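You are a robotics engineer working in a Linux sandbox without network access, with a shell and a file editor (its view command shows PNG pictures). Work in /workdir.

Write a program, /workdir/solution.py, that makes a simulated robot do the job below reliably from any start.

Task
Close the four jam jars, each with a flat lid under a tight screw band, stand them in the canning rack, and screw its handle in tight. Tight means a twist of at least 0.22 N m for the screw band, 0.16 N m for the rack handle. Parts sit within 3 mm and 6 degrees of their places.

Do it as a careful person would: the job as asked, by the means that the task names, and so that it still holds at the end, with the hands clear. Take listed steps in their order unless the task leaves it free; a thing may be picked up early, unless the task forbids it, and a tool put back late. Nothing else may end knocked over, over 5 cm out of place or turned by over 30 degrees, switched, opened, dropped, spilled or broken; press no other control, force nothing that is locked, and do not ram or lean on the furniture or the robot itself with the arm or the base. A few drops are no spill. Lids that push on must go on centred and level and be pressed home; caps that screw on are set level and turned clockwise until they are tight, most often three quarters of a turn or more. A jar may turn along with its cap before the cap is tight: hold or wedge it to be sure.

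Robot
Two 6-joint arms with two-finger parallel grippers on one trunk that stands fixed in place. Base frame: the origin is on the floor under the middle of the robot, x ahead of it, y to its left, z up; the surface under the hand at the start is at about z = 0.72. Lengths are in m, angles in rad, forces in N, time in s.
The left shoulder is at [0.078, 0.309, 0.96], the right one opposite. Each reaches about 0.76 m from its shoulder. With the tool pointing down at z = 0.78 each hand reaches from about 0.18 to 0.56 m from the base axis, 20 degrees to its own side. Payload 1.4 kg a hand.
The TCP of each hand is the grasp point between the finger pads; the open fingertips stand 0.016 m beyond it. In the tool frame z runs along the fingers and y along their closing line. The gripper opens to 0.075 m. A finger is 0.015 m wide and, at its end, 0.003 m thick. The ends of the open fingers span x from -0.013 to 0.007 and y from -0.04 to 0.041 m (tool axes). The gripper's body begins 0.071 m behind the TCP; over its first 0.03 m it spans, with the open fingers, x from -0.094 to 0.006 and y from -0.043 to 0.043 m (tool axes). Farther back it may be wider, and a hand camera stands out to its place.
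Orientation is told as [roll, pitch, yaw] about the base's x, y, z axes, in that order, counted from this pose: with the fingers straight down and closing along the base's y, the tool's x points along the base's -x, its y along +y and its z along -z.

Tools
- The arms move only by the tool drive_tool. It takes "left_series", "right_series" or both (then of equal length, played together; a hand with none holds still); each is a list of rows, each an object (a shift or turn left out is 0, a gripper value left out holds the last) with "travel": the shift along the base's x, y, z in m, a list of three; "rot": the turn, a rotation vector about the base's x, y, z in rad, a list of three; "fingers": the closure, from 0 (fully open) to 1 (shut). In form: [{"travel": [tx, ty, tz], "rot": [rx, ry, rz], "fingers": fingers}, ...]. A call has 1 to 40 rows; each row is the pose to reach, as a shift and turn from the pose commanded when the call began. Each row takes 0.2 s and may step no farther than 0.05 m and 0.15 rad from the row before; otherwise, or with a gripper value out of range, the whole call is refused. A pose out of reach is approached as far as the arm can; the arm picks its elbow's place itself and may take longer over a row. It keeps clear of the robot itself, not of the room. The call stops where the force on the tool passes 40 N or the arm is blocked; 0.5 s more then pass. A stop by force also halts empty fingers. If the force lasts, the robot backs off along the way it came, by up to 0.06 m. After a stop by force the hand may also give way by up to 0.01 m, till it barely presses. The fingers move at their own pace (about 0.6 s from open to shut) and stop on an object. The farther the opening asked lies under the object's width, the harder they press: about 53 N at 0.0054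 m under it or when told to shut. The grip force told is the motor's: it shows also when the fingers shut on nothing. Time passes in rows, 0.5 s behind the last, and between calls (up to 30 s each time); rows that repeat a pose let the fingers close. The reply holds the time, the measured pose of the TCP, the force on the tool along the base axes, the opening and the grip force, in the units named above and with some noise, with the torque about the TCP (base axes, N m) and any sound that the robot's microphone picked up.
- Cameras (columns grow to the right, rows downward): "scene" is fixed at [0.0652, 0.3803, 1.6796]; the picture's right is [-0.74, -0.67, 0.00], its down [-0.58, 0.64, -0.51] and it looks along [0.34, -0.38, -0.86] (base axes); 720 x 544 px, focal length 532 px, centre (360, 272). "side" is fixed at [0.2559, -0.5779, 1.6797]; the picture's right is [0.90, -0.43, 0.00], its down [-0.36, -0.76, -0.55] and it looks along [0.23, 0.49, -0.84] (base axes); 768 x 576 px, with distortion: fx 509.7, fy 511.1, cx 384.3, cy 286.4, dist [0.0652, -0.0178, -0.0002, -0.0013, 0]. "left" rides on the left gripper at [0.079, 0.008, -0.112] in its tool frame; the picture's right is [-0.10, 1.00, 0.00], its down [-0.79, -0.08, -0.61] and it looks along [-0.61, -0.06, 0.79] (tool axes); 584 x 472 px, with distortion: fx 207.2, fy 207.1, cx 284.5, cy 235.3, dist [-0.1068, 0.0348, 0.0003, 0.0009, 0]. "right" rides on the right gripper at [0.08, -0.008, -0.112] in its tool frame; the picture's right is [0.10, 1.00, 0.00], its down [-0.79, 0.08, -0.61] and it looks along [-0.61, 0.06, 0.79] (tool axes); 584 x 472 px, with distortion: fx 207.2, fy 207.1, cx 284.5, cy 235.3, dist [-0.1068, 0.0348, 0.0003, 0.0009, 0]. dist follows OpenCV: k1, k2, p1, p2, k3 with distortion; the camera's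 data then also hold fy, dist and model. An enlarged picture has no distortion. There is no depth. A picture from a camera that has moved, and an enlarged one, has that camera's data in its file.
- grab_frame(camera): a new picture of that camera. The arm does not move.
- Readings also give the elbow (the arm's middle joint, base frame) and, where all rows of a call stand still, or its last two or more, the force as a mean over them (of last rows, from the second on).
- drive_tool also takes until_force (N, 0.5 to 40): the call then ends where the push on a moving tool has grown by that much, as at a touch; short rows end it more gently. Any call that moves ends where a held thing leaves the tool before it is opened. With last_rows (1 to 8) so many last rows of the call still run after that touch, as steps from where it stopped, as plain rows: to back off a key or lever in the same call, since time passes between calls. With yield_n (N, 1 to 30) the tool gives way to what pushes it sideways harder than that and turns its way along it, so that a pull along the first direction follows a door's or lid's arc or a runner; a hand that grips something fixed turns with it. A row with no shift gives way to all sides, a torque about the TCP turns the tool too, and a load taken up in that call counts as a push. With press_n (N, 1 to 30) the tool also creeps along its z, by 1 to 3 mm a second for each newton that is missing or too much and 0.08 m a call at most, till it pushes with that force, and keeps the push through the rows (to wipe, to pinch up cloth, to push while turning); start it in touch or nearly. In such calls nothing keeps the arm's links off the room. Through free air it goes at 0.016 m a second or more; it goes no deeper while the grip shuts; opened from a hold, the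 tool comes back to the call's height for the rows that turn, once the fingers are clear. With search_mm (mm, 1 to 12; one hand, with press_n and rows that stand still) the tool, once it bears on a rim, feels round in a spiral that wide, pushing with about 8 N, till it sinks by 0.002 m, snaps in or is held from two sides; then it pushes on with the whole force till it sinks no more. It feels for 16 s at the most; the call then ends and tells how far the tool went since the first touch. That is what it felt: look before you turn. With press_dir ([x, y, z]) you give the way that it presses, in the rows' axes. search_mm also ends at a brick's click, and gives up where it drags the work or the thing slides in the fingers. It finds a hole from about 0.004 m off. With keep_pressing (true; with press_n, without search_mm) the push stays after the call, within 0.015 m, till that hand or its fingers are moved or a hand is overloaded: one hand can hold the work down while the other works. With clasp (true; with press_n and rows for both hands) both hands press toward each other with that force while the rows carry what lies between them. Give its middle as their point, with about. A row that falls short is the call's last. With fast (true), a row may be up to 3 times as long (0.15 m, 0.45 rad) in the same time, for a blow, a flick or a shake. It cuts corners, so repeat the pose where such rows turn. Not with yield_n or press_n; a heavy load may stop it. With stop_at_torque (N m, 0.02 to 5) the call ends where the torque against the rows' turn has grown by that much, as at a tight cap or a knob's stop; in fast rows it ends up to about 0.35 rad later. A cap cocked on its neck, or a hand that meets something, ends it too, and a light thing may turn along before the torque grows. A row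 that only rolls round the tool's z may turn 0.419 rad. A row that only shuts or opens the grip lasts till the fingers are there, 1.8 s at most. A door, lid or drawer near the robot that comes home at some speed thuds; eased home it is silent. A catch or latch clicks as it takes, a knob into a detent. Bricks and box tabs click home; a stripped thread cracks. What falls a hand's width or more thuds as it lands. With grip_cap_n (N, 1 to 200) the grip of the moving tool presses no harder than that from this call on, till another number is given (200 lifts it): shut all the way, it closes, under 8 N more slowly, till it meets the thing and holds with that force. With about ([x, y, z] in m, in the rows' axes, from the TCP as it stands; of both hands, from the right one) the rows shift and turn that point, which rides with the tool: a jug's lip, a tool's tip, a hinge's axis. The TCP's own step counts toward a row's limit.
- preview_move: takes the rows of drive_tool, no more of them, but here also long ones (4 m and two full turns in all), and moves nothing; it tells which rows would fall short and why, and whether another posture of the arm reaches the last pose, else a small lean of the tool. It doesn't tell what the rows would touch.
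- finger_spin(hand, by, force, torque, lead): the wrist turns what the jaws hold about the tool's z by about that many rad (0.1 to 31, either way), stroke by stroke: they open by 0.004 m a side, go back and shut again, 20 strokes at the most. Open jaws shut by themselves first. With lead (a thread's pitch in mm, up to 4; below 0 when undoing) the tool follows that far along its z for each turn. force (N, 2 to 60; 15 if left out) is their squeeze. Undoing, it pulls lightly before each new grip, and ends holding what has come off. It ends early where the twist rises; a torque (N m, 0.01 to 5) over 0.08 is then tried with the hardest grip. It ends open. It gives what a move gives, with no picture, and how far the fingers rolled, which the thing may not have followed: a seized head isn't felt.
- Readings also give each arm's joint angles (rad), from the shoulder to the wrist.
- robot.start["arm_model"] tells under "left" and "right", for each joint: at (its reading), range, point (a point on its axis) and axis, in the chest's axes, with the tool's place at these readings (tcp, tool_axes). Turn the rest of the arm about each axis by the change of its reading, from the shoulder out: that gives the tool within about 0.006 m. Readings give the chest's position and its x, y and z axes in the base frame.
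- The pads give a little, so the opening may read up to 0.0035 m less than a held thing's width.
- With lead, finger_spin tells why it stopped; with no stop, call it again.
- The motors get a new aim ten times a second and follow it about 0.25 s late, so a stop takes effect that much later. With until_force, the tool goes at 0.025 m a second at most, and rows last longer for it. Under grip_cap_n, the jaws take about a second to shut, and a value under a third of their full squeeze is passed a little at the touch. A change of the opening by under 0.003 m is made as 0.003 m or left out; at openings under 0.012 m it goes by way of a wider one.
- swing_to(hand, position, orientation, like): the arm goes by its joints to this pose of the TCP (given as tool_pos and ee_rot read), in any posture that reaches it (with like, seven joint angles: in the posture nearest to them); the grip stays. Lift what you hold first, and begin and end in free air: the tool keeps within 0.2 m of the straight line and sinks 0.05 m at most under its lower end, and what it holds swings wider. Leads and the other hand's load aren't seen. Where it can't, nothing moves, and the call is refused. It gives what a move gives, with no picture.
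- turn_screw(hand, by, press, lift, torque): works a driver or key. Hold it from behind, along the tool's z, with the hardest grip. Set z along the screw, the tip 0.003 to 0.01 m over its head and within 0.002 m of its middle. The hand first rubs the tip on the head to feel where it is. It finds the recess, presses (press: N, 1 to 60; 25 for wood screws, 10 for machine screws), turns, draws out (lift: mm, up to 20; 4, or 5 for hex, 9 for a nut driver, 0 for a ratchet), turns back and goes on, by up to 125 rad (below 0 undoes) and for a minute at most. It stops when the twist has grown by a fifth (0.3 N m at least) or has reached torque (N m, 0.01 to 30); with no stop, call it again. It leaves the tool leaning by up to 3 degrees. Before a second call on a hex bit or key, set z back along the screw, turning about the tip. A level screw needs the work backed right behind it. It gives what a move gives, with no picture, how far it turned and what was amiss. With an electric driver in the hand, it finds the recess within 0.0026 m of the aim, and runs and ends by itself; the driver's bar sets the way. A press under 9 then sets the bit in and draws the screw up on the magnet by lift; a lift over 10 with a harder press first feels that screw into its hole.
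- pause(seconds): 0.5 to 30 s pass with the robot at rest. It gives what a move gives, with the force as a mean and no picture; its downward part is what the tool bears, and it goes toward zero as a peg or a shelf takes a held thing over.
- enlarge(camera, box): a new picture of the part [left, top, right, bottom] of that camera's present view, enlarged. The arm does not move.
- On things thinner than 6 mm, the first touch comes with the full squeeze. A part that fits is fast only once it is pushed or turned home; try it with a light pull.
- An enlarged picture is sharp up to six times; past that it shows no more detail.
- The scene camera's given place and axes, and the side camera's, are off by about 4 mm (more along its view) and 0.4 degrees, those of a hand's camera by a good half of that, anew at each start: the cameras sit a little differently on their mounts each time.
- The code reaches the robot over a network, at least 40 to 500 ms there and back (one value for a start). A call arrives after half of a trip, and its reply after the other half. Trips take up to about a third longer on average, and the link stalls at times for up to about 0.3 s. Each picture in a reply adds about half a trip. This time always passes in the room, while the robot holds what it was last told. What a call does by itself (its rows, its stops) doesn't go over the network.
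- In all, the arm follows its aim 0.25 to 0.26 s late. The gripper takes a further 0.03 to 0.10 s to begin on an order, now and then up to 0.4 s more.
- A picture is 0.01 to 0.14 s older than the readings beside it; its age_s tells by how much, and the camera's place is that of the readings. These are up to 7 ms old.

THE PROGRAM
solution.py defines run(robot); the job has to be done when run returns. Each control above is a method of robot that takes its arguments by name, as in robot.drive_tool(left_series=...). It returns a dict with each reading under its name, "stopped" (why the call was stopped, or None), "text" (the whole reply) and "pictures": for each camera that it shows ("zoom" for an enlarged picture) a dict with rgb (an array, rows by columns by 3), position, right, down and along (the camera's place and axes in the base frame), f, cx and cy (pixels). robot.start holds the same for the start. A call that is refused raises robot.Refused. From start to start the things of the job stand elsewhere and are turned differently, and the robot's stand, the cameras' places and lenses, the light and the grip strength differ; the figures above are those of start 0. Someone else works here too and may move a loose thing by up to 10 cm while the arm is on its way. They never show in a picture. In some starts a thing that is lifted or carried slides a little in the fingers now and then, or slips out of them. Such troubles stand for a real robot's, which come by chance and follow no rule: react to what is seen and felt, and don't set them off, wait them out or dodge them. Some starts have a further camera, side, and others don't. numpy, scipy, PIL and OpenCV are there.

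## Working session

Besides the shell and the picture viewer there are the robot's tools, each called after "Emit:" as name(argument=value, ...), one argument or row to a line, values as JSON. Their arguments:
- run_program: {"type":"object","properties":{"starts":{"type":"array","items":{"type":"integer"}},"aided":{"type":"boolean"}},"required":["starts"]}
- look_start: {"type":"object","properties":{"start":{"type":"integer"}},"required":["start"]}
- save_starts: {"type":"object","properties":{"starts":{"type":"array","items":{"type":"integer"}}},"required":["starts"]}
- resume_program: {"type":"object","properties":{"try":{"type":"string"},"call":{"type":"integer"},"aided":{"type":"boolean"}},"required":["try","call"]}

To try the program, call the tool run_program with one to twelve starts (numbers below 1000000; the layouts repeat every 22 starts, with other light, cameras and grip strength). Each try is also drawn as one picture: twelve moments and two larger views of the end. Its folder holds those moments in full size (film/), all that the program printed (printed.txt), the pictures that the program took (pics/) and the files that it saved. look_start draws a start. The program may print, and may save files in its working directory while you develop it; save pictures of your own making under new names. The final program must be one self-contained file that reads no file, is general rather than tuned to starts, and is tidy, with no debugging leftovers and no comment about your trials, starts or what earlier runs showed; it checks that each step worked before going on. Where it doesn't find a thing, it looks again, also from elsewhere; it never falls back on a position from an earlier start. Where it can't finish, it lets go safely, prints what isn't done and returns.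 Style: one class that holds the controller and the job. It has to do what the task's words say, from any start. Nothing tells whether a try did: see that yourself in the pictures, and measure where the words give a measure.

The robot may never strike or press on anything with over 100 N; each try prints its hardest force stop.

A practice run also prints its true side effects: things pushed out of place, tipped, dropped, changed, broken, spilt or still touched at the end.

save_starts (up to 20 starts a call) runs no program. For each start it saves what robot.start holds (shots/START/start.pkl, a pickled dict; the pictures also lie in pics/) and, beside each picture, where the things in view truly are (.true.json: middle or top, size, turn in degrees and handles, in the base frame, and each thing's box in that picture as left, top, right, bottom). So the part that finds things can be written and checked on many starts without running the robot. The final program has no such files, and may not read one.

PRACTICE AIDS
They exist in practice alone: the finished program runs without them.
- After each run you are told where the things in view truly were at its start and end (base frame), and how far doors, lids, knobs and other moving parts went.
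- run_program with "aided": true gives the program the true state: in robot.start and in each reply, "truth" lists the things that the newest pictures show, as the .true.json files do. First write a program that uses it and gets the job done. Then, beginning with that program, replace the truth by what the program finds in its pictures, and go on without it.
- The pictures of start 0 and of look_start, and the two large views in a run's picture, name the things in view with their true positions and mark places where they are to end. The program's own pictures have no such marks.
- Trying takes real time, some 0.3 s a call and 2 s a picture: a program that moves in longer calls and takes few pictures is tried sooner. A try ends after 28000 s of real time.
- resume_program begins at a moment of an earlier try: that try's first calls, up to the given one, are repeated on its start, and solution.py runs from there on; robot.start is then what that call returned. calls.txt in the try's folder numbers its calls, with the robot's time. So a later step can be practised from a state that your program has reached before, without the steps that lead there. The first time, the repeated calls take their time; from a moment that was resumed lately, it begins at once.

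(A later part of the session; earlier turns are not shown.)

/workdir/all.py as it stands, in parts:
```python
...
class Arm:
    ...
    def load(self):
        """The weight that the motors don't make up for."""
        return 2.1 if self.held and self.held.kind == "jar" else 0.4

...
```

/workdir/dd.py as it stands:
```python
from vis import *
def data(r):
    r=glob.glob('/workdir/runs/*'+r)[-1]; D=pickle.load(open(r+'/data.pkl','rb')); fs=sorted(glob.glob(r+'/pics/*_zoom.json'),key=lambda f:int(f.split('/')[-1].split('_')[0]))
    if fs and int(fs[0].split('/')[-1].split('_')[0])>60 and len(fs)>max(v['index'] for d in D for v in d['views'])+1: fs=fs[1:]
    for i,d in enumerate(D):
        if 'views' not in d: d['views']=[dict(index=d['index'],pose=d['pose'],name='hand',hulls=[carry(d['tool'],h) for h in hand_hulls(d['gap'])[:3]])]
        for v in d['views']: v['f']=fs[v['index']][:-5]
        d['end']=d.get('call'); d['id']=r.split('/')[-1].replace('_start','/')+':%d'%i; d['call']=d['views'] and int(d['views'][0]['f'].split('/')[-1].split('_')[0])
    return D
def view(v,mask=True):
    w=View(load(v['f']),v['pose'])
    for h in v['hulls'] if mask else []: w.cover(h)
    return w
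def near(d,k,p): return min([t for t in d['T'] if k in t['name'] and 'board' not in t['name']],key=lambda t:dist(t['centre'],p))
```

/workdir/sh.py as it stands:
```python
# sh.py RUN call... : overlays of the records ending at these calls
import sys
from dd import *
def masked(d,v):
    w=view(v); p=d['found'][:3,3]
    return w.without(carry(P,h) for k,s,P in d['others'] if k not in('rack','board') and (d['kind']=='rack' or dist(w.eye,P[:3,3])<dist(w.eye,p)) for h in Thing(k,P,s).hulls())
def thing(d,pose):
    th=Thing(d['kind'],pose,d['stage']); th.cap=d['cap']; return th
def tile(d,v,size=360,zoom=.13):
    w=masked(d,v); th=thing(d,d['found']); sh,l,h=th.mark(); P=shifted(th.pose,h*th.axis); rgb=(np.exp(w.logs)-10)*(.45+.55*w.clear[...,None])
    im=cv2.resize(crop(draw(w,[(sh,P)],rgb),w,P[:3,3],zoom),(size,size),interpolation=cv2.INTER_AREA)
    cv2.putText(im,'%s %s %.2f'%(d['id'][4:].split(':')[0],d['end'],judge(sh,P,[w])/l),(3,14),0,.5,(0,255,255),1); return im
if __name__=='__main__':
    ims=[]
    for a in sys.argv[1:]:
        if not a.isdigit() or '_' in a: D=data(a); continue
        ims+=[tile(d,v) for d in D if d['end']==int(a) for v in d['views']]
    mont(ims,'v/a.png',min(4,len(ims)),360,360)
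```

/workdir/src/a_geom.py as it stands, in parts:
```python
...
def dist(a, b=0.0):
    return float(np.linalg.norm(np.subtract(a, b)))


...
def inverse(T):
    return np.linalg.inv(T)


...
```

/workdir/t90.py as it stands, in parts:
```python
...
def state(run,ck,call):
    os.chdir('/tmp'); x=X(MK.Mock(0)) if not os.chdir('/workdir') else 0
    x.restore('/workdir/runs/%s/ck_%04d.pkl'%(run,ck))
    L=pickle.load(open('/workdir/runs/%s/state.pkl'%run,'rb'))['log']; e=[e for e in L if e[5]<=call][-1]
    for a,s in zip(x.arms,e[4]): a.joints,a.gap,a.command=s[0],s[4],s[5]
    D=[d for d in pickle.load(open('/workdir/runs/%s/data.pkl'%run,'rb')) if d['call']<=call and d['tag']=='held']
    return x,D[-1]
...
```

Emit:
run_program(
  starts=[220,222,223,226,227,230,231,234,235,238,239,241],
  aided=true,
)

```text
start 220: the program ran to its end; ended at 2050 s after 980 calls; force stops 0; side effects: none; picture: runs/039_start220/film.png
truly, at the start (base frame, m): canning rack middle [0.492, -0.06, 0.737], turned -177.0 degrees; strawberry jam jar middle [0.679, 0.146, 0.769], turned -15.0 degrees; flat lid middle [0.555, 0.155, 0.747], turned -89.0 degrees; strawberry jam jar middle [0.576, 0.321, 0.769], turned -4.0 degrees; flat lid middle [0.554, 0.235, 0.747], turned -89.0 degrees; strawberry jam jar middle [0.634, -0.426, 0.769], turned -111.0 degrees; flat lid middle [0.577, -0.314, 0.747], turned -106.0 degrees; strawberry jam jar middle [0.475, -0.223, 0.769], turned -42.0 degrees; flat lid middle [0.554, -0.391, 0.747], turned -106.0 degrees; screw band middle [0.459, 0.136, 0.743], turned -18.0 degrees; screw band middle [0.432, 0.314, 0.743], turned 22.0 degrees; screw band middle [0.442, -0.467, 0.743], turned -46.0 degrees; screw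 band middle [0.432, -0.308, 0.741], turned -45.0 degrees; rack handle middle [0.602, -0.472, 0.749], turned 75.0 degrees; jam jar board middle [0.559, 0.23, 0.732], turned -89.0 degrees; jam jar board middle [0.56, -0.388, 0.733], turned -106.0 degrees
truly, at the end (base frame, m): canning rack middle [0.491, -0.06, 0.737], turned -180.0 degrees; strawberry jam jar middle [0.534, -0.017, 0.758], turned -173.0 degrees; flat lid middle [0.533, -0.016, 0.791], turned -169.0 degrees; strawberry jam jar middle [0.445, -0.015, 0.758], turned -57.0 degrees; flat lid middle [0.446, -0.015, 0.791], turned 105.0 degrees; strawberry jam jar middle [0.533, -0.105, 0.758], turned 57.0 degrees; flat lid middle [0.533, -0.105, 0.791], turned 98.0 degrees; strawberry jam jar middle [0.445, -0.104, 0.758], turned -17.0 degrees; flat lid middle [0.445, -0.104, 0.791], turned 89.0 degrees; screw band middle [0.534, -0.017, 0.788], turned -39.0 degrees; screw band middle [0.445, -0.015, 0.788], turned -100.0 degrees; screw band middle [0.445, -0.104, 0.788], turned -94.0 degrees; screw band middle [0.533, -0.105, 0.788], turned -169.0 degrees; rack handle middle [0.491, -0.06, 0.783], turned -36.0 degrees
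LEFT [] calls 980 cpu 66 troubles 1 145 the jar isn't where it should be

start 222: the program ran to its end; ended at 2378 s after 1071 calls; force stops 0; side effects: none; picture: runs/039_start222/film.png
truly, at the start (base frame, m): canning rack middle [0.504, -0.082, 0.737], turned 101.0 degrees; strawberry jam jar middle [0.689, 0.013, 0.753], turned -154.0 degrees; flat lid middle [0.551, 0.116, 0.747], turned -92.0 degrees; strawberry jam jar middle [0.627, 0.26, 0.769], turned 10.0 degrees; flat lid middle [0.553, 0.196, 0.747], turned -92.0 degrees; strawberry jam jar middle [0.487, -0.201, 0.748], turned -179.0 degrees; flat lid middle [0.558, -0.325, 0.747], turned -90.0 degrees; strawberry jam jar middle [0.637, -0.348, 0.769], turned 79.0 degrees; flat lid middle [0.558, -0.405, 0.747], turned -90.0 degrees; screw band middle [0.484, 0.105, 0.743], turned 0.0 degrees; screw band middle [0.483, 0.18, 0.743], turned -86.0 degrees; screw band middle [0.459, -0.491, 0.743], turned 141.0 degrees; screw band middle [0.38, -0.304, 0.727], turned -65.0 degrees; rack handle middle [0.708, -0.469, 0.743], turned -2.0 degrees; jam jar board middle [0.563, -0.4, 0.733], turned -90.0 degrees; jam jar board middle [0.558, 0.191, 0.732], turned -92.0 degrees
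truly, at the end (base frame, m): canning rack middle [0.502, -0.083, 0.737], turned 98.0 degrees; strawberry jam jar middle [0.539, -0.033, 0.758], turned 73.0 degrees; flat lid middle [0.452, -0.045, 0.791], turned 13.0 degrees; strawberry jam jar middle [0.451, -0.045, 0.758], turned -116.0 degrees; flat lid middle [0.538, -0.032, 0.791], turned 172.0 degrees; strawberry jam jar middle [0.55, -0.121, 0.758], turned -33.0 degrees; flat lid middle [0.463, -0.133, 0.791], turned 164.0 degrees; strawberry jam jar middle [0.463, -0.133, 0.758], turned -106.0 degrees; flat lid middle [0.55, -0.121, 0.791], turned -115.0 degrees; screw band middle [0.451, -0.045, 0.788], turned -141.0 degrees; screw band middle [0.539, -0.033, 0.788], turned -150.0 degrees; screw band middle [0.463, -0.133, 0.788], turned 156.0 degrees; screw band middle [0.55, -0.121, 0.788], turned -114.0 degrees; rack handle middle [0.502, -0.083, 0.783], turned -54.0 degrees
LEFT [] calls 1071 cpu 189 troubles 3 385 stopped in row 5 (right hand): the held thing left ; 536 stopped in row 6 (left hand): the held thing left  ; 563 the jar has turned in the fingers

start 223: the program ran to its end; ended at 2645 s after 1137 calls; force stops 0; side effects: jj jar2 on the floor; picture: runs/039_start223/film.png
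truly, at the start (base frame, m): canning rack middle [0.467, -0.06, 0.737], turned -110.0 degrees; strawberry jam jar middle [0.689, -0.028, 0.753], turned -45.0 degrees; flat lid middle [0.564, 0.147, 0.747], turned -90.0 degrees; strawberry jam jar middle [0.651, 0.302, 0.769], turned 4.0 degrees; flat lid middle [0.564, 0.227, 0.747], turned -90.0 degrees; strawberry jam jar middle [0.698, -0.253, 0.769], turned 15.0 degrees; flat lid middle [0.563, -0.264, 0.747], turned -90.0 degrees; strawberry jam jar middle [0.672, -0.36, 0.769], turned 117.0 degrees; flat lid middle [0.563, -0.344, 0.747], turned -90.0 degrees; screw band middle [0.419, 0.139, 0.739], turned -43.0 degrees; screw band middle [0.47, 0.324, 0.743], turned 27.0 degrees; screw band middle [0.404, -0.292, 0.735], turned 153.0 degrees; screw band middle [0.421, -0.392, 0.74], turned 159.0 degrees; rack handle middle [0.475, -0.465, 0.742], turned -14.0 degrees; jam jar board middle [0.569, 0.222, 0.732], turned -90.0 degrees; yellow t-shirt middle [0.571, -0.701, 0.752], its own corners (two of the hem, then the upper outer ends) [[0.484, -0.709, 0.722], [0.557, -0.696, 0.721], [0.617, -0.8, 0.721], [0.513, -0.625, 0.721]], the middle of its top edge [0.659, -0.724, 0.722], 21% lying open
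truly, at the end (base frame, m): canning rack middle [0.468, -0.059, 0.737], turned -111.0 degrees; strawberry jam jar middle [0.31, 0.116, 0.753], turned -128.0 degrees; flat lid middle [0.31, 0.116, 0.786], turned 125.0 degrees; strawberry jam jar middle [0.303, 0.239, 0.753], turned 176.0 degrees; flat lid middle [0.303, 0.24, 0.786], turned 42.0 degrees; strawberry jam jar middle [0.13, -0.528, 0.028], turned 8.0 degrees; flat lid middle [0.412, -0.086, 0.727], turned 46.0 degrees; strawberry jam jar middle [0.262, -0.288, 0.753], turned 24.0 degrees; flat lid middle [0.262, -0.287, 0.786], turned -28.0 degrees; screw band middle [0.303, 0.239, 0.783], turned 40.0 degrees; screw band middle [0.31, 0.116, 0.783], turned -81.0 degrees; screw band middle [0.35, -0.218, 0.727], turned -87.0 degrees; screw band middle [0.262, -0.288, 0.783], turned -161.0 degrees; rack handle middle [0.475, -0.465, 0.742], turned -10.0 degrees
LEFT ["1 jars aren't closed tight", "4 jars aren't in the rack", "the handle isn't screwed in tight"] calls 1137 cpu 447 troubles 14 132 stopped in row 7 (right hand): the held thing left ; 212 the band isn't where it should be ; 332 stopped in row 6 (right hand): the held thing left ; 655 the jar isn't where it was ; 694 the jar isn't where it was ; 722 the jar isn't where it was

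start 226: the program ran to its end; ended at 2041 s after 924 calls; force stops 0; side effects: none; picture: runs/039_start226/film.png
truly, at the start (base frame, m): canning rack middle [0.452, -0.143, 0.737], turned 179.0 degrees; strawberry jam jar middle [0.662, -0.131, 0.753], turned 18.0 degrees; flat lid middle [0.564, 0.092, 0.747], turned -88.0 degrees; strawberry jam jar middle [0.651, 0.175, 0.769], turned -98.0 degrees; flat lid middle [0.561, 0.172, 0.747], turned -88.0 degrees; strawberry jam jar middle [0.656, -0.337, 0.769], turned -74.0 degrees; flat lid middle [0.566, -0.338, 0.747], turned -89.0 degrees; strawberry jam jar middle [0.622, -0.497, 0.769], turned 24.0 degrees; flat lid middle [0.567, -0.418, 0.747], turned -89.0 degrees; screw band middle [0.416, 0.085, 0.738], turned -99.0 degrees; screw band middle [0.626, 0.264, 0.743], turned 105.0 degrees; screw band middle [0.381, -0.388, 0.727], turned 0.0 degrees; screw band middle [0.465, -0.376, 0.743], turned -87.0 degrees; rack handle middle [0.575, -0.563, 0.74], turned 132.0 degrees; yellow t-shirt middle [0.571, -0.751, 0.752], its own corners (two of the hem, then the upper outer ends) [[0.484, -0.759, 0.722], [0.557, -0.746, 0.721], [0.617, -0.85, 0.721], [0.513, -0.675, 0.721]], the middle of its top edge [0.659, -0.774, 0.722], 21% lying open; jam jar board middle [0.572, -0.413, 0.733], turned -89.0 degrees
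truly, at the end (base frame, m): canning rack middle [0.449, -0.148, 0.737], turned 174.0 degrees; strawberry jam jar middle [0.41, -0.098, 0.758], turned 65.0 degrees; flat lid middle [0.409, -0.098, 0.791], turned 162.0 degrees; strawberry jam jar middle [0.401, -0.189, 0.758], turned 100.0 degrees; flat lid middle [0.401, -0.189, 0.791], turned -125.0 degrees; strawberry jam jar middle [0.496, -0.11, 0.758], turned -171.0 degrees; flat lid middle [0.497, -0.11, 0.791], turned 130.0 degrees; strawberry jam jar middle [0.487, -0.197, 0.758], turned 76.0 degrees; flat lid middle [0.487, -0.196, 0.791], turned -179.0 degrees; screw band middle [0.401, -0.189, 0.788], turned 13.0 degrees; screw band middle [0.41, -0.098, 0.788], turned 120.0 degrees; screw band middle [0.487, -0.197, 0.788], turned -2.0 degrees; screw band middle [0.496, -0.11, 0.788], turned -126.0 degrees; rack handle middle [0.449, -0.148, 0.783], turned 38.0 degrees
LEFT [] calls 924 cpu 66 troubles 0

start 227: the program ran to its end; ended at 2139 s after 929 calls; force stops 0; side effects: none; picture: runs/039_start227/film.png
truly, at the start (base frame, m): canning rack middle [0.453, -0.067, 0.737], turned -154.0 degrees; strawberry jam jar middle [0.631, 0.117, 0.769], turned 19.0 degrees; flat lid middle [0.558, 0.155, 0.747], turned -90.0 degrees; strawberry jam jar middle [0.652, 0.295, 0.769], turned 98.0 degrees; flat lid middle [0.558, 0.235, 0.747], turned -90.0 degrees; strawberry jam jar middle [0.659, -0.457, 0.769], turned -21.0 degrees; flat lid middle [0.558, -0.275, 0.747], turned -90.0 degrees; strawberry jam jar middle [0.671, -0.36, 0.769], turned 11.0 degrees; flat lid middle [0.558, -0.355, 0.747], turned -90.0 degrees; screw band middle [0.42, 0.113, 0.738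], turned -8.0 degrees; screw band middle [0.572, 0.321, 0.743], turned -82.0 degrees; screw band middle [0.475, -0.275, 0.743], turned -90.0 degrees; screw band middle [0.452, -0.455, 0.743], turned 151.0 degrees; rack handle middle [0.589, -0.494, 0.74], turned -48.0 degrees; jam jar board middle [0.563, 0.23, 0.732], turned -90.0 degrees; jam jar board middle [0.563, -0.35, 0.733], turned -90.0 degrees
truly, at the end (base frame, m): canning rack middle [0.453, -0.066, 0.737], turned -158.0 degrees; strawberry jam jar middle [0.395, -0.041, 0.758], turned -72.0 degrees; flat lid middle [0.428, -0.124, 0.791], turned 126.0 degrees; strawberry jam jar middle [0.427, -0.124, 0.758], turned 36.0 degrees; flat lid middle [0.395, -0.041, 0.791], turned -137.0 degrees; strawberry jam jar middle [0.476, -0.009, 0.758], turned -144.0 degrees; flat lid middle [0.511, -0.09, 0.791], turned 81.0 degrees; strawberry jam jar middle [0.51, -0.091, 0.758], turned -74.0 degrees; flat lid middle [0.476, -0.009, 0.791], turned -107.0 degrees; screw band middle [0.395, -0.041, 0.788], turned -60.0 degrees; screw band middle [0.427, -0.124, 0.788], turned 162.0 degrees; screw band middle [0.51, -0.091, 0.788], turned -42.0 degrees; screw band middle [0.476, -0.009, 0.788], turned -2.0 degrees; rack handle middle [0.453, -0.066, 0.783], turned 158.0 degrees
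LEFT [] calls 929 cpu 73 troubles 0

start 230: the program ran to its end; ended at 2243 s after 983 calls; force stops 0; side effects: none; picture: runs/039_start230/film.png
truly, at the start (base frame, m): canning rack middle [0.43, -0.048, 0.737], turned 10.0 degrees; strawberry jam jar middle [0.7, -0.104, 0.753], turned -122.0 degrees; flat lid middle [0.558, 0.155, 0.747], turned -90.0 degrees; strawberry jam jar middle [0.591, 0.32, 0.769], turned 35.0 degrees; flat lid middle [0.558, 0.235, 0.747], turned -90.0 degrees; strawberry jam jar middle [0.7, -0.278, 0.769], turned 137.0 degrees; flat lid middle [0.558, -0.275, 0.747], turned -90.0 degrees; strawberry jam jar middle [0.66, -0.381, 0.769], turned -116.0 degrees; flat lid middle [0.558, -0.355, 0.747], turned -90.0 degrees; screw band middle [0.379, 0.118, 0.727], turned -85.0 degrees; screw band middle [0.434, 0.239, 0.743], turned -84.0 degrees; screw band middle [0.383, -0.251, 0.727], turned -162.0 degrees; screw band middle [0.386, -0.345, 0.727], turned 33.0 degrees; rack handle middle [0.518, -0.498, 0.743], turned -25.0 degrees; jam jar board middle [0.563, 0.23, 0.732], turned -90.0 degrees; jam jar board middle [0.563, -0.35, 0.733], turned -90.0 degrees
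truly, at the end (base frame, m): canning rack middle [0.429, -0.05, 0.737], turned 9.0 degrees; strawberry jam jar middle [0.465, 0.002, 0.758], turned -142.0 degrees; flat lid middle [0.379, -0.012, 0.791], turned -98.0 degrees; strawberry jam jar middle [0.38, -0.012, 0.758], turned 142.0 degrees; flat lid middle [0.465, 0.002, 0.791], turned 99.0 degrees; strawberry jam jar middle [0.48, -0.086, 0.758], turned -103.0 degrees; flat lid middle [0.392, -0.1, 0.791], turned 135.0 degrees; strawberry jam jar middle [0.392, -0.1, 0.758], turned 85.0 degrees; flat lid middle [0.48, -0.085, 0.791], turned 157.0 degrees; screw band middle [0.465, 0.002, 0.788], turned 118.0 degrees; screw band middle [0.38, -0.012, 0.788], turned -97.0 degrees; screw band middle [0.48, -0.086, 0.788], turned -127.0 degrees; screw band middle [0.392, -0.1, 0.788], turned 75.0 degrees; rack handle middle [0.429, -0.05, 0.783], turned -49.0 degrees
LEFT [] calls 983 cpu 55 troubles 0

start 231: the program ran to its end; ended at 2181 s after 946 calls; force stops 0; side effects: none; picture: runs/039_start231/film.png
truly, at the start (base frame, m): canning rack middle [0.508, -0.079, 0.737], turned -90.0 degrees; strawberry jam jar middle [0.685, 0.016, 0.753], turned -5.0 degrees; flat lid middle [0.558, 0.155, 0.747], turned -90.0 degrees; strawberry jam jar middle [0.642, 0.329, 0.769], turned 94.0 degrees; flat lid middle [0.558, 0.235, 0.747], turned -90.0 degrees; strawberry jam jar middle [0.695, -0.331, 0.769], turned 64.0 degrees; flat lid middle [0.563, -0.326, 0.747], turned -98.0 degrees; strawberry jam jar middle [0.642, -0.417, 0.769], turned -58.0 degrees; flat lid middle [0.553, -0.405, 0.747], turned -98.0 degrees; screw band middle [0.458, 0.099, 0.743], turned 127.0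 degrees; screw band middle [0.411, 0.297, 0.738], turned -143.0 degrees; screw band middle [0.439, -0.29, 0.743], turned 92.0 degrees; screw band middle [0.39, -0.378, 0.727], turned -170.0 degrees; rack handle middle [0.609, -0.493, 0.749], turned -75.0 degrees; jam jar board middle [0.563, 0.23, 0.732], turned -90.0 degrees; jam jar board middle [0.558, -0.401, 0.733], turned -98.0 degrees
truly, at the end (base frame, m): canning rack middle [0.508, -0.077, 0.737], turned -91.0 degrees; strawberry jam jar middle [0.463, -0.032, 0.758], turned 128.0 degrees; flat lid middle [0.464, -0.032, 0.791], turned 89.0 degrees; strawberry jam jar middle [0.463, -0.12, 0.758], turned -36.0 degrees; flat lid middle [0.463, -0.12, 0.791], turned -104.0 degrees; strawberry jam jar middle [0.554, -0.033, 0.758], turned 77.0 degrees; flat lid middle [0.55, -0.123, 0.791], turned -53.0 degrees; strawberry jam jar middle [0.55, -0.123, 0.758], turned 4.0 degrees; flat lid middle [0.555, -0.032, 0.791], turned -173.0 degrees; screw band middle [0.463, -0.032, 0.788], turned -131.0 degrees; screw band middle [0.463, -0.12, 0.788], turned 17.0 degrees; screw band middle [0.554, -0.033, 0.788], turned -158.0 degrees; screw band middle [0.55, -0.123, 0.788], turned -74.0 degrees; rack handle middle [0.508, -0.077, 0.783], turned -51.0 degrees
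LEFT [] calls 946 cpu 69 troubles 0

start 234: the program ran to its end; ended at 2144 s after 980 calls; force stops 0; side effects: none; picture: runs/039_start234/film.png
truly, at the start (base frame, m): canning rack middle [0.44, -0.139, 0.737], turned -93.0 degrees; strawberry jam jar middle [0.669, 0.062, 0.769], turned -37.0 degrees; flat lid middle [0.551, 0.083, 0.747], turned -81.0 degrees; strawberry jam jar middle [0.575, 0.253, 0.769], turned -150.0 degrees; flat lid middle [0.537, 0.162, 0.747], turned -81.0 degrees; strawberry jam jar middle [0.757, -0.405, 0.747], turned 89.0 degrees; flat lid middle [0.558, -0.325, 0.747], turned -90.0 degrees; strawberry jam jar middle [0.648, -0.494, 0.769], turned -108.0 degrees; flat lid middle [0.558, -0.405, 0.747], turned -90.0 degrees; screw band middle [0.43, 0.067, 0.743], turned 9.0 degrees; screw band middle [0.425, 0.149, 0.743], turned -139.0 degrees; screw band middle [0.403, -0.322, 0.736], turned -66.0 degrees; screw band middle [0.418, -0.493, 0.741], turned -138.0 degrees; rack handle middle [0.543, -0.515, 0.744], turned -92.0 degrees; jam jar board middle [0.563, -0.4, 0.733], turned -90.0 degrees; jam jar board middle [0.543, 0.158, 0.732], turned -81.0 degrees
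truly, at the end (base frame, m): canning rack middle [0.439, -0.141, 0.737], turned -94.0 degrees; strawberry jam jar middle [0.398, -0.093, 0.758], turned 115.0 degrees; flat lid middle [0.398, -0.093, 0.791], turned 129.0 degrees; strawberry jam jar middle [0.392, -0.18, 0.758], turned -13.0 degrees; flat lid middle [0.392, -0.18, 0.791], turned 117.0 degrees; strawberry jam jar middle [0.486, -0.101, 0.758], turned 139.0 degrees; flat lid middle [0.479, -0.189, 0.791], turned 41.0 degrees; strawberry jam jar middle [0.479, -0.188, 0.758], turned -93.0 degrees; flat lid middle [0.486, -0.102, 0.791], turned -97.0 degrees; screw band middle [0.398, -0.093, 0.788], turned -20.0 degrees; screw band middle [0.392, -0.18, 0.788], turned 4.0 degrees; screw band middle [0.479, -0.188, 0.788], turned -143.0 degrees; screw band middle [0.486, -0.101, 0.788], turned 37.0 degrees; rack handle middle [0.439, -0.141, 0.783], turned 90.0 degrees
LEFT [] calls 980 cpu 91 troubles 0

start 235: the program ran to its end; ended at 2263 s after 1000 calls; force stops 0; side effects: none; picture: runs/039_start235/film.png
truly, at the start (base frame, m): canning rack middle [0.541, -0.047, 0.737], turned 0.0 degrees; strawberry jam jar middle [0.707, -0.099, 0.753], turned 178.0 degrees; flat lid middle [0.545, 0.153, 0.747], turned -92.0 degrees; strawberry jam jar middle [0.669, 0.211, 0.769], turned -129.0 degrees; flat lid middle [0.548, 0.233, 0.747], turned -92.0 degrees; strawberry jam jar middle [0.656, -0.272, 0.769], turned -15.0 degrees; flat lid middle [0.553, -0.262, 0.747], turned -85.0 degrees; strawberry jam jar middle [0.66, -0.36, 0.769], turned -111.0 degrees; flat lid middle [0.561, -0.342, 0.747], turned -85.0 degrees; screw band middle [0.441, 0.104, 0.743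], turned -81.0 degrees; screw band middle [0.47, 0.261, 0.743], turned -17.0 degrees; screw band middle [0.458, -0.462, 0.743], turned -127.0 degrees; screw band middle [0.469, -0.253, 0.743], turned -137.0 degrees; rack handle middle [0.545, -0.425, 0.749], turned -121.0 degrees; jam jar board middle [0.565, -0.337, 0.733], turned -85.0 degrees; yellow t-shirt middle [0.571, -0.701, 0.752], its own corners (two of the hem, then the upper outer ends) [[0.484, -0.709, 0.722], [0.557, -0.696, 0.721], [0.617, -0.8, 0.721], [0.513, -0.625, 0.721]], the middle of its top edge [0.659, -0.724, 0.722], 21% lying open
truly, at the end (base frame, m): canning rack middle [0.544, -0.045, 0.737], turned -3.0 degrees; strawberry jam jar middle [0.59, -0.004, 0.758], turned 77.0 degrees; flat lid middle [0.591, -0.004, 0.791], turned -123.0 degrees; strawberry jam jar middle [0.5, 0.001, 0.758], turned 174.0 degrees; flat lid middle [0.5, 0.002, 0.791], turned -109.0 degrees; strawberry jam jar middle [0.497, -0.087, 0.758], turned 42.0 degrees; flat lid middle [0.496, -0.088, 0.791], turned 85.0 degrees; strawberry jam jar middle [0.585, -0.091, 0.758], turned -56.0 degrees; flat lid middle [0.585, -0.091, 0.791], turned 79.0 degrees; screw band middle [0.5, 0.001, 0.788], turned -155.0 degrees; screw band middle [0.59, -0.004, 0.788], turned 163.0 degrees; screw band middle [0.585, -0.091, 0.788], turned 144.0 degrees; screw band middle [0.497, -0.087, 0.788], turned -61.0 degrees; rack handle middle [0.544, -0.045, 0.783], turned -120.0 degrees
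LEFT [] calls 1000 cpu 51 troubles 0

start 238: the program ran to its end; ended at 2339 s after 970 calls; force stops 0; side effects: none; picture: runs/039_start238/film.png
truly, at the start (base frame, m): canning rack middle [0.504, -0.172, 0.737], turned -175.0 degrees; strawberry jam jar middle [0.676, -0.055, 0.753], turned -83.0 degrees; flat lid middle [0.558, 0.055, 0.747], turned -90.0 degrees; strawberry jam jar middle [0.55, 0.225, 0.769], turned 117.0 degrees; flat lid middle [0.558, 0.135, 0.747], turned -90.0 degrees; strawberry jam jar middle [0.682, -0.362, 0.769], turned 8.0 degrees; flat lid middle [0.558, -0.375, 0.747], turned -90.0 degrees; strawberry jam jar middle [0.638, -0.534, 0.769], turned -118.0 degrees; flat lid middle [0.558, -0.455, 0.747], turned -90.0 degrees; screw band middle [0.416, 0.001, 0.736], turned 142.0 degrees; screw band middle [0.406, 0.149, 0.737], turned -109.0 degrees; screw band middle [0.376, -0.419, 0.727], turned -15.0 degrees; screw band middle [0.438, -0.549, 0.743], turned -54.0 degrees; rack handle middle [0.496, -0.347, 0.749], turned 20.0 degrees; jam jar board middle [0.563, -0.45, 0.733], turned -90.0 degrees; jam jar board middle [0.563, 0.13, 0.732], turned -90.0 degrees
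truly, at the end (base frame, m): canning rack middle [0.503, -0.173, 0.737], turned -176.0 degrees; strawberry jam jar middle [0.464, -0.22, 0.758], turned 71.0 degrees; flat lid middle [0.464, -0.22, 0.791], turned 149.0 degrees; strawberry jam jar middle [0.455, -0.131, 0.758], turned 98.0 degrees; flat lid middle [0.455, -0.131, 0.791], turned 168.0 degrees; strawberry jam jar middle [0.55, -0.214, 0.758], turned -80.0 degrees; flat lid middle [0.55, -0.214, 0.791], turned 62.0 degrees; strawberry jam jar middle [0.543, -0.126, 0.758], turned -10.0 degrees; flat lid middle [0.543, -0.126, 0.791], turned -79.0 degrees; screw band middle [0.455, -0.131, 0.788], turned 175.0 degrees; screw band middle [0.464, -0.22, 0.788], turned -113.0 degrees; screw band middle [0.543, -0.126, 0.788], turned 76.0 degrees; screw band middle [0.55, -0.214, 0.788], turned 73.0 degrees; rack handle middle [0.503, -0.173, 0.783], turned -105.0 degrees
LEFT [] calls 970 cpu 74 troubles 0

start 239: the program ran to its end; ended at 2119 s after 976 calls; force stops 0; side effects: none; picture: runs/039_start239/film.png
truly, at the start (base frame, m): canning rack middle [0.513, -0.06, 0.737], turned -90.0 degrees; strawberry jam jar middle [0.67, -0.004, 0.753], turned 96.0 degrees; flat lid middle [0.526, 0.132, 0.747], turned -97.0 degrees; strawberry jam jar middle [0.616, 0.239, 0.769], turned -23.0 degrees; flat lid middle [0.537, 0.212, 0.747], turned -97.0 degrees; strawberry jam jar middle [0.421, -0.245, 0.769], turned -173.0 degrees; flat lid middle [0.541, -0.265, 0.747], turned -81.0 degrees; strawberry jam jar middle [0.637, -0.364, 0.769], turned -90.0 degrees; flat lid middle [0.554, -0.343, 0.747], turned -81.0 degrees; screw band middle [0.42, 0.094, 0.743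], turned 157.0 degrees; screw band middle [0.462, 0.277, 0.743], turned -48.0 degrees; screw band middle [0.474, -0.331, 0.743], turned 102.0 degrees; screw band middle [0.377, -0.335, 0.727], turned -122.0 degrees; rack handle middle [0.553, -0.442, 0.749], turned -24.0 degrees; jam jar board middle [0.558, -0.338, 0.733], turned -81.0 degrees; jam jar board middle [0.541, 0.206, 0.732], turned -97.0 degrees
truly, at the end (base frame, m): canning rack middle [0.515, -0.06, 0.737], turned -91.0 degrees; strawberry jam jar middle [0.468, -0.103, 0.758], turned -131.0 degrees; flat lid middle [0.469, -0.103, 0.791], turned 78.0 degrees; strawberry jam jar middle [0.471, -0.015, 0.758], turned 109.0 degrees; flat lid middle [0.471, -0.015, 0.791], turned -106.0 degrees; strawberry jam jar middle [0.556, -0.106, 0.758], turned 42.0 degrees; flat lid middle [0.556, -0.106, 0.791], turned 69.0 degrees; strawberry jam jar middle [0.559, -0.018, 0.758], turned 103.0 degrees; flat lid middle [0.559, -0.017, 0.791], turned -2.0 degrees; screw band middle [0.471, -0.015, 0.788], turned 109.0 degrees; screw band middle [0.468, -0.103, 0.788], turned 150.0 degrees; screw band middle [0.559, -0.018, 0.788], turned -134.0 degrees; screw band middle [0.556, -0.106, 0.788], turned -131.0 degrees; rack handle middle [0.515, -0.06, 0.783], turned -60.0 degrees
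LEFT [] calls 976 cpu 61 troubles 0

start 241: the program ran to its end; ended at 2165 s after 958 calls; force stops 0; side effects: none; picture: runs/039_start241/film.png
truly, at the start (base frame, m): canning rack middle [0.455, -0.117, 0.737], turned 93.0 degrees; strawberry jam jar middle [0.682, -0.006, 0.753], turned -154.0 degrees; flat lid middle [0.558, 0.105, 0.747], turned -90.0 degrees; strawberry jam jar middle [0.575, 0.283, 0.769], turned 10.0 degrees; flat lid middle [0.558, 0.185, 0.747], turned -90.0 degrees; strawberry jam jar middle [0.538, -0.6, 0.747], turned -1.0 degrees; flat lid middle [0.549, -0.334, 0.747], turned -89.0 degrees; strawberry jam jar middle [0.685, -0.405, 0.769], turned 7.0 degrees; flat lid middle [0.551, -0.413, 0.747], turned -89.0 degrees; screw band middle [0.421, 0.061, 0.738], turned -36.0 degrees; screw band middle [0.443, 0.238, 0.743], turned -5.0 degrees; screw band middle [0.466, -0.371, 0.743], turned -128.0 degrees; screw band middle [0.444, -0.465, 0.743], turned -163.0 degrees; rack handle middle [0.57, -0.478, 0.749], turned -80.0 degrees; jam jar board middle [0.563, 0.18, 0.732], turned -90.0 degrees; jam jar board middle [0.556, -0.408, 0.733], turned -89.0 degrees
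truly, at the end (base frame, m): canning rack middle [0.455, -0.117, 0.737], turned 91.0 degrees; strawberry jam jar middle [0.412, -0.163, 0.758], turned -94.0 degrees; flat lid middle [0.412, -0.162, 0.791], turned -83.0 degrees; strawberry jam jar middle [0.41, -0.073, 0.758], turned -7.0 degrees; flat lid middle [0.41, -0.073, 0.791], turned 12.0 degrees; strawberry jam jar middle [0.499, -0.162, 0.758], turned -159.0 degrees; flat lid middle [0.498, -0.073, 0.791], turned 76.0 degrees; strawberry jam jar middle [0.498, -0.073, 0.758], turned -67.0 degrees; flat lid middle [0.499, -0.162, 0.791], turned 61.0 degrees; screw band middle [0.41, -0.073, 0.788], turned -153.0 degrees; screw band middle [0.412, -0.163, 0.788], turned 75.0 degrees; screw band middle [0.498, -0.073, 0.788], turned 140.0 degrees; screw band middle [0.499, -0.162, 0.788], turned -104.0 degrees; rack handle middle [0.455, -0.117, 0.783], turned -124.0 degrees
LEFT [] calls 958 cpu 134 troubles 0
```

```bash
cd /workdir; cp -r src src_c14a; f(){ echo == $1; awk -v a=$2 -v b=$3 '$1>=a && $1<=b' runs/039_start$1/log.txt | cut -c1-175; }; f 223 120 160; f 223 200 250; f 223 320 365; f 223 645 790; grep '!!' runs/039_start223/log.txt | tail -9
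```

```text
== 223
123    sight jar  1.8 v1 moved -0.6 0.2 0.7  err -0.9 -1.9 0.7
123 step 250.5 [0, 0, 0, 0]
128    sight jar  2.2 v1 moved -0.6 -0.2 -0.0  err -0.6 0.8 -0.0
131    grasp right jar [ 0.669 -0.362  0.769] gap 54.6 lean 45 to axis 45
132    stop stopped in row 7 (right hand): the held thing left the tool; the comma
132 !! stopped in row 7 (right hand): the held thing left @bench/put/bring/travel
149 survey 5 views 3s missing [0, 0, 0, 0]
149     new jar  [ 0.66  -0.357  0.769] err 0.1 1.1 0.0
149 step 298.1 [0, 0, 0, 0]
152    sight jar  2.2 v1 moved -0.5 -0.1 -0.0  err -0.4 1.0 -0.0
154    grasp right jar [ 0.659 -0.357  0.769] gap 54.8 lean 45 to axis 45
157    grip jar  1.9 slid 0.1 0.6 0.3 0.2deg err -0.5 0.3 -0.9 tilt 1/1
== 223
200    sight jar  1.9 v1 moved 0.3 1.1 0.4  err -0.9 0.9 -0.0
207    sight lid  2.4 v1 moved -0.8 -0.2 -7.3  err -0.7 -0.1 -0.2 | jar 1.0 -1.0 -33.0
207 step 424.8 [0, 0, 0, 1]
212    sight band  0.1 v2 moved 0.0 0.0 0.0  err 52.9 -74.4 6.4 tilt 18/0 | jar -13.0 15.0 40.0
212 !! the band isn't where it should be @cover/fetch/take/sight/sight
== 223
326    sight jar 2 1.8 v1 moved -0.6 0.6 0.0 cap 28.9 err 0.2 0.1 0.0 | lid 0.0 1.0 33.0 | band 0.0 0.0 30.0
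331    grasp right jar [ 0.276 -0.3    0.753] gap 55.4 lean 0 to axis -0
332    stop stopped in row 6 (right hand): the held thing left the tool; the comma
332 !! stopped in row 6 (right hand): the held thing left @screw_on/tighten/travel
== 223
647    sight lid  2.5 v1 moved 0.1 0.3 1.4  err -0.4 0.2 -0.5
650    grasp right lid [ 0.56  -0.266  0.746] gap 48.9 lean 0 to axis -0
654    grip lid  1.9 slid 0.0 0.8 0.0 0.3deg err 0.5 -0.1 -0.6 | jar 19.0 -25.0 -52.0
655    sight jar  1.7 v1 moved 13.6 -1.8 0.5  err 1.3 4.2 -14.0
655 !! the jar isn't where it was @cover/bring
690 survey 9 views 14s missing [0, 1, 0, 0]
690     old jar  [ 0.324 -0.2    0.753] err -11.7 5.6 -13.8
690     old lid  [ 0.56  -0.266  0.746] err 1.2 -0.2 -0.2 tilt 1/1
690 step 1510.4 [0, 3, 3, 3]
693    grip lid  2.1 slid 0.9 -1.0 -0.5 0.3deg err 0.1 0.4 -0.1 | jar 5.0 12.0 -51.0
694    sight jar  1.6 v1 moved 18.6 -9.2 0.4  err 6.9 -3.6 -13.4
694 !! the jar isn't where it was @cover/bring
718 survey 7 views 8s missing [0, 1, 0, 0]
718     old jar  [ 0.325 -0.2    0.754] err -11.2 5.3 -13.2
718     old lid  [ 0.56  -0.266  0.746] err -0.1 0.1 0.4 tilt 1/1
718 step 1569.0 [0, 3, 3, 3]
721    grip lid  2.2 slid -0.3 -0.3 0.5 0.4deg err 0.5 0.3 -0.3 | jar 3.0 13.0 -51.0
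722    sight jar  1.7 v1 moved 17.2 -9.4 0.4  err 6.0 -4.1 -12.8
722 !! the jar isn't where it was @cover/bring
756 survey 9 views 11s missing [0, 1, 0, 0]
756     old jar  [ 0.325 -0.2    0.754] err -10.6 5.1 -12.5
756     old lid  [ 0.56  -0.266  0.746] err 0.5 0.7 -0.7 tilt 1/1
756 step 1652.0 [0, 3, 3, 3]
759    grip lid  1.9 slid -0.5 0.0 -0.1 0.0deg err 0.3 0.2 -0.8 tilt 1/1
766    sight lid  2.4 v1 moved 0.3 -0.4 1.3  err 0.1 -0.6 -0.4
766 step 1676.4 [0, 3, 3, 3]
769    sight lid  2.4 v1 moved 0.2 1.0 0.2  err 0.3 0.5 -0.1
774    grasp right lid [ 0.561 -0.346  0.747] gap 48.9 lean 0 to axis -0
778    grip lid  1.9 slid -0.3 0.6 0.7 0.0deg err 0.2 -0.7 -0.8 tilt 0/1 | jar 17.0 -25.0 -53.0
779    sight jar  1.7 v1 moved 11.7 -1.6 0.1  err 1.1 3.4 -12.4
722 !! the jar isn't where it was @cover/bring
797 !! the lid isn't where it should be @cover/sight/sight
858 !! a jar isn't seen @steps_left
905 !! a jar isn't seen @steps_left
952 !! a jar isn't seen @steps_left
998 !! a jar isn't seen @steps_left
1034 !! the jar isn't where it should be @bench/fetch/take/sight/sight
1086 !! a jar isn't seen @steps_left
1131 !! a jar isn't seen @steps_left
```

```bash
cd /workdir && export OMP_NUM_THREADS=1; f(){ echo == $1; awk -v a=$2 -v b=$3 '$1>=a && $1<=b' runs/039_start$1/log.txt | cut -c1-175; }; f 223 160 199; f 223 213 319;  f 223 333 380; f 223 780 830; python3 sh.py 039_start223 212 655 694 779
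```

```text
== 223
162    sight jar  2.1 v1 moved -0.6 -0.1 -0.5  err -1.3 -0.2 -0.5
162 step 328.4 [0, 0, 0, 0]
165    sight jar  1.4 v1 moved -0.0 -0.7 0.4  err -0.7 -0.1 0.4
167    grasp right jar [ 0.686 -0.03   0.753] gap 54.8 lean 60 to axis 60
170    grip jar  1.7 slid 1.0 0.3 -0.8 1.2deg err -1.8 -2.3 1.2 tilt 1/1
175    sight jar  1.3 v1 moved 0.7 1.9 1.0  err -0.9 0.3 1.0
175 step 355.7 [0, 0, 0, 0]
178    sight jar  1.9 v1 moved -0.3 -0.6 0.1  err -1.1 1.0 0.1
181    grasp right jar [ 0.695 -0.254  0.769] gap 54.8 lean 52 to axis 52
184    grip jar  1.8 slid 0.8 0.3 0.8 3.4deg err -0.1 1.4 -1.0 tilt 4/0
191    sight jar  1.5 v2 moved 16.9 -14.8 -0.3  err 18.5 -12.9 -14.3
191 step 389.1 [0, 0, 0, 0]
194    sight lid  2.2 v1 moved -0.2 0.3 1.2  err 0.1 0.2 -0.5
196    grasp right lid [ 0.561 -0.346  0.747] gap 48.9 lean 0 to axis -0
199    grip lid  1.9 slid 0.7 0.5 -0.0 0.5deg err -0.1 0.6 -0.5 | jar -16.0 7.0 -66.0
== 223
262 survey 13 views 13s missing [0, 1, 0, 0]
262     old jar  [ 0.323 -0.199  0.752] err -12.2 6.0 -14.5
262 step 528.9 [0, 0, 0, 1]
265    sight band  1.8 v1 moved -0.3 1.6 1.1  err 0.1 -0.0 -1.1 tilt 28/29
267    grasp right band [ 0.419 -0.394  0.739] gap 55.4 lean 14 to axis -22
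270    grip band  1.9 slid -0.4 -0.4 0.2 2.4deg err -1.1 0.1 -1.3 tilt 3/1 | jar 1.0 17.0 -72.0
271    sight jar 1 2.7 v1 moved -1.2 0.2 -0.2  err -2.1 1.1 -0.2 | lid -1.0 1.0 33.0
277    grip band  1.9 slid -0.4 0.1 0.6 1.0deg err -0.8 1.2 -2.4 tilt 1/1 | jar 0.0 0.0 -37.0 t1
278    thread 11 calls -1.9 -0.9 35.4
281    sight band  1.9 v1 moved 1.2 -0.8 -0.6  err -0.8 1.5 -1.5 | jar 0.0 0.0 -36.0
281 step 574.0 [0, 0, 0, 2]
285    sight jar 2 1.9 v1 moved -0.4 -2.7 0.0 cap 35.3 err -0.5 0.4 -0.2 | lid -1.0 0.0 33.0 | band 0.0 0.0 36.0
290    grasp right jar [ 0.285 -0.3    0.753] gap 55.2 lean 0 to axis -0
293    turn 188 False tilt 0 0.8 T 0.01
300    sight jar 2 1.9 v1 moved -1.5 -0.6 0.0 cap 32.4 err -0.7 -0.6 0.0 | lid 0.0 0.0 33.0 | band 0.0 0.0 34.0
303    grasp right jar [ 0.281 -0.3    0.753] gap 55.6 lean 0 to axis -0
306    turn 188 False tilt 0 1.0 T 0.05
313    sight jar 2 1.9 v1 moved -2.1 -1.8 0.0 cap 30.2 err 0.4 0.2 0.0 | lid 0.0 1.0 33.0 | band 0.0 0.0 31.0
316    grasp right jar [ 0.277 -0.3    0.753] gap 55.2 lean 0 to axis -0
319    turn 171 False tilt 0 0.5 T -0.01
== 223
== 223
792    settle 12 13.6 [ 0.35 -0.2   0.81]
797    sight lid  0.4 v2 moved 0.0 0.0 0.0  err 86.3 92.0 18.0 tilt 6/0 | jar 0.0 -1.0 -33.0
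797 !! the lid isn't where it should be @cover/sight/sight
```

View /workdir/v/a.png

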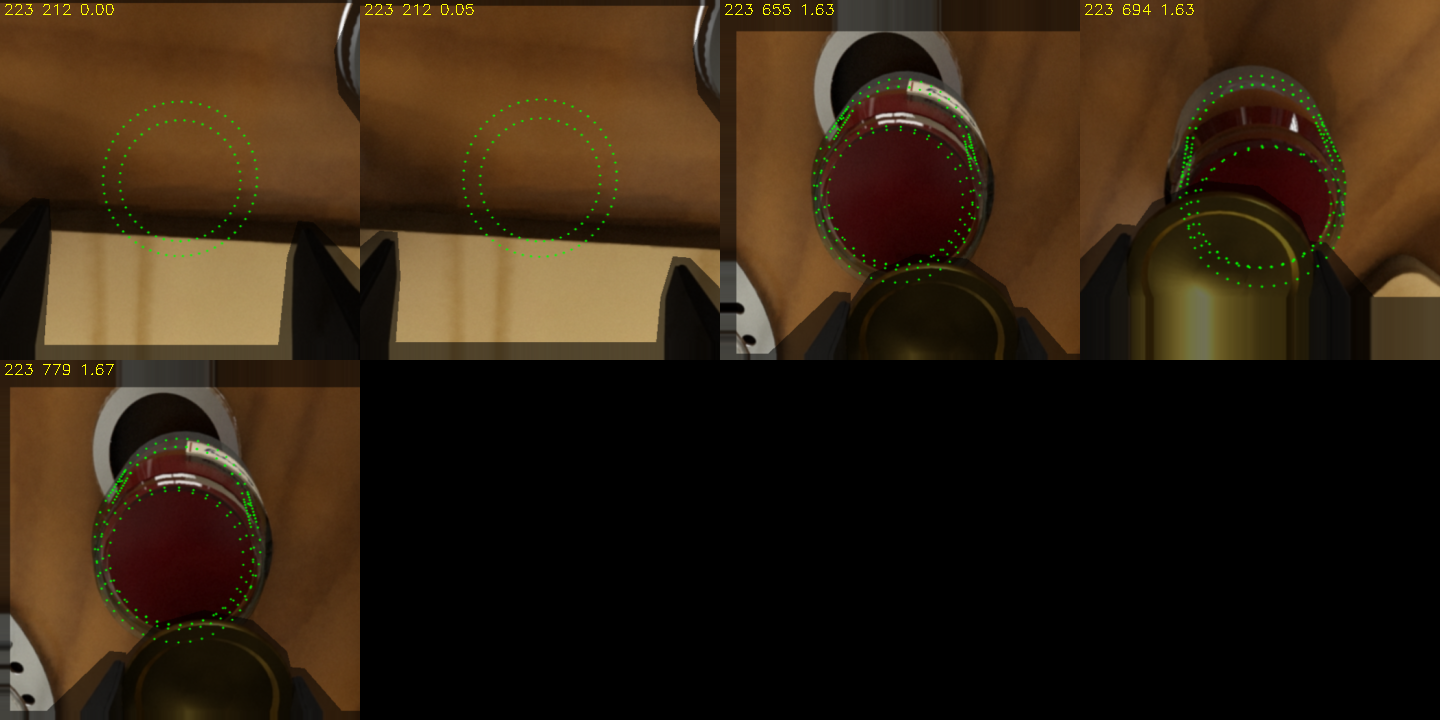

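```bash
cd /workdir && export OMP_NUM_THREADS=1; cat > t93.py <<'E'
from sh import *
R={}
for r in sorted(glob.glob('runs/03[589]_*')):
    D=data(r[5:]); L=pickle.load(open(r+'/state.pkl','rb'))['log']
    for p,d in zip(D,D[1:]):
        if p['tag']=='held' and d['tag']=='sight' and p['kind']==d['kind'] and d['guess'][2,3]<.76:
            k=int(dist(p['tool'],[e for e in L if e[5]<=p['end']][-1][4][1][1])<1e-6); g=inverse(p['tool'])@p['found']
            E=[e for e in L if p['end']<e[5]<=d['end']]; op=[i for i,e in enumerate(E) if 'grip_cap_n' in e[1] and ('left','right')[k]+'_series' in e[1]]
            if not op or not op[-1]: continue
            P=E[op[-1]-1][4][k][1]@g
            if dist(P[:2,3],d['guess'][:2,3])<.01: R.setdefault((p['kind'],p['stage']),[]).append((round(1e3*(P[2,3]-d['guess'][2,3]),1),r[-3:],d['end']))
for k,v in R.items(): z=np.array([a[0] for a in v]); print(k,len(z),'mean %.1f sd %.1f'%(z.mean(),z.std()),sorted(v)[-5:])
E
python3 t93.py; awk '$1>=536 && $1<=580' runs/039_start222/log.txt | cut -c1-170
```

```text
('jar', 0) 171 mean 0.3 sd 1.6 [(np.float64(3.3), '215', 170), (np.float64(4.0), '187', 91), (np.float64(4.5), '220', 105), (np.float64(4.6), '219', 437), (np.float64(14.4), '223', 191)]
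('jar', 2) 141 mean -0.8 sd 0.8 [(np.float64(0.2), '210', 469), (np.float64(0.5), '223', 528), (np.float64(1.0), '219', 2229), (np.float64(3.0), '222', 583), (np.float64(3.7), '181', 562)]
('band', 0) 2 mean 0.2 sd 0.9 [(np.float64(-0.7), '219', 2140), (np.float64(1.1), '177', 582)]
('handle', 0) 10 mean 18.0 sd 36.4 [(np.float64(-0.0), '202', 789), (np.float64(0.2), '215', 817), (np.float64(0.2), '234', 736), (np.float64(86.8), '181', 784), (np.float64(94.7), '193', 758)]
('jar', 1) 28 mean 0.7 sd 0.7 [(np.float64(1.1), '219', 1638), (np.float64(1.1), '219', 1670), (np.float64(1.2), '219', 1385), (np.float64(1.2), '219', 1654), (np.float64(1.5), '219', 1816)]
('lid', 0) 1 mean 0.5 sd 0.0 [(np.float64(0.5), '223', 766)]
536    stop stopped in row 6 (left hand): the held thing left the tool; the comman
536 !! stopped in row 6 (left hand): the held thing left  @screw_on/tighten/travel
553 survey 5 views 58s missing [0, 0, 0, 0]
553     new jar 2 [0.385 0.267 0.747] err -1.7 0.7 -1.0 tilt 90/90 | lid 33.0 0.0 1.0 t90 | band 30.0 0.0 0.0 t90
553 step 1235.1 [3, 0, 3, 2]
556    sight jar 2 1.9 v1 moved -0.4 -0.4 -0.3 cap 33.0 err -2.1 0.3 -1.3 tilt 90/90 | lid 33.0 0.0 1.0 t90 | band 30.0 0.0 0.0 t90
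560    grasp left jar [0.385 0.267 0.747] gap 54.7 lean 30 to axis 60
563    grip jar 2 1.6 slid -4.7 -0.5 6.3 14.0deg err 0.6 -8.4 -0.8 tilt 14/1 | lid 0.0 1.0 33.0 t1 | band 0.0 0.0 30.0 t1
563 !! the jar has turned in the fingers @bench/put/bring
572 survey 3 views 0s missing [0, 0, 0, 0]
572     old jar 2 [0.385 0.267 0.747] err 1.7 4.3 -6.3 tilt 46/60 | lid 10.0 27.0 17.0 t60 | band 10.0 25.0 15.0 t60
572 step 1303.7 [3, 0, 3, 2]
576    grip jar 2 1.6 slid 0.5 -0.9 -2.0 0.4deg err -0.5 -7.5 -1.8 tilt 0/14 | lid 2.0 -8.0 32.0 t14 | band 1.0 -8.0 29.0 t14
```

```bash
cd /workdir; grep -h '' /dev/null; for r in runs/03[2359]_* runs/038_* runs/02[6-9]_*; do [ -f $r/log.txt ] && awk -v r=${r#runs/} '$2=="grip" && ($3=="jar"||$3=="lid") { for(i=1;i<=NF;i++){ if($i~/deg$/) d=$i+0; if($i=="tilt") t=$(i+1)}; split(t,a,"/"); e=a[1]-a[2]; if(e<0)e=-e; if(d>5||e>5) print r,$1,$3,$4,$5,d,t; t="0/0" }' $r/log.txt; done | grep -v -E 'start(219|177) ' | head -40; cat runs/03[35789]_*/log.txt | grep -cE 'grip (jar|lid)'
```

```text
033_start159 608 jar 2 1.1 12.9 13/1
035_start181 555 jar 2 1.4 15 15/1
035_start183 74 jar 1.8 slid 11.6 12/1
035_start184 491 lid 1.8 slid 0.4 0/180
035_start188 571 jar 2 1.3 12.6 13/0
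039_start220 100 jar 1.9 slid 0.6 0/7
039_start222 563 jar 2 1.6 14 14/1
039_start222 576 jar 2 1.6 0.4 0/14
039_start226 120 jar 1.7 slid 11.1 11/1
038_start203 641 jar 2 1.3 11.8 12/1
028_start101 132 jar 1.4 slid 12.5 14/2
028_start105 85 jar 1.6 slid 11.9 13/1
028_start90 411 lid 1.6 slid 1 1/20
028_start92 133 jar 1.6 slid 0.7 2/175
029_start114 1088 jar 1.5 slid 10.5 11/0
029_start122 765 jar 2 1.3 11.6 12/1
029_start125 647 lid 2.0 slid 1.5 3/175
029_start126 108 jar 1.8 slid 20.6 21/1
029_start127 1041 jar 1.7 slid 0.2 1/179
029_start129 99 jar 1.0 slid 20.2 20/1
1007
```

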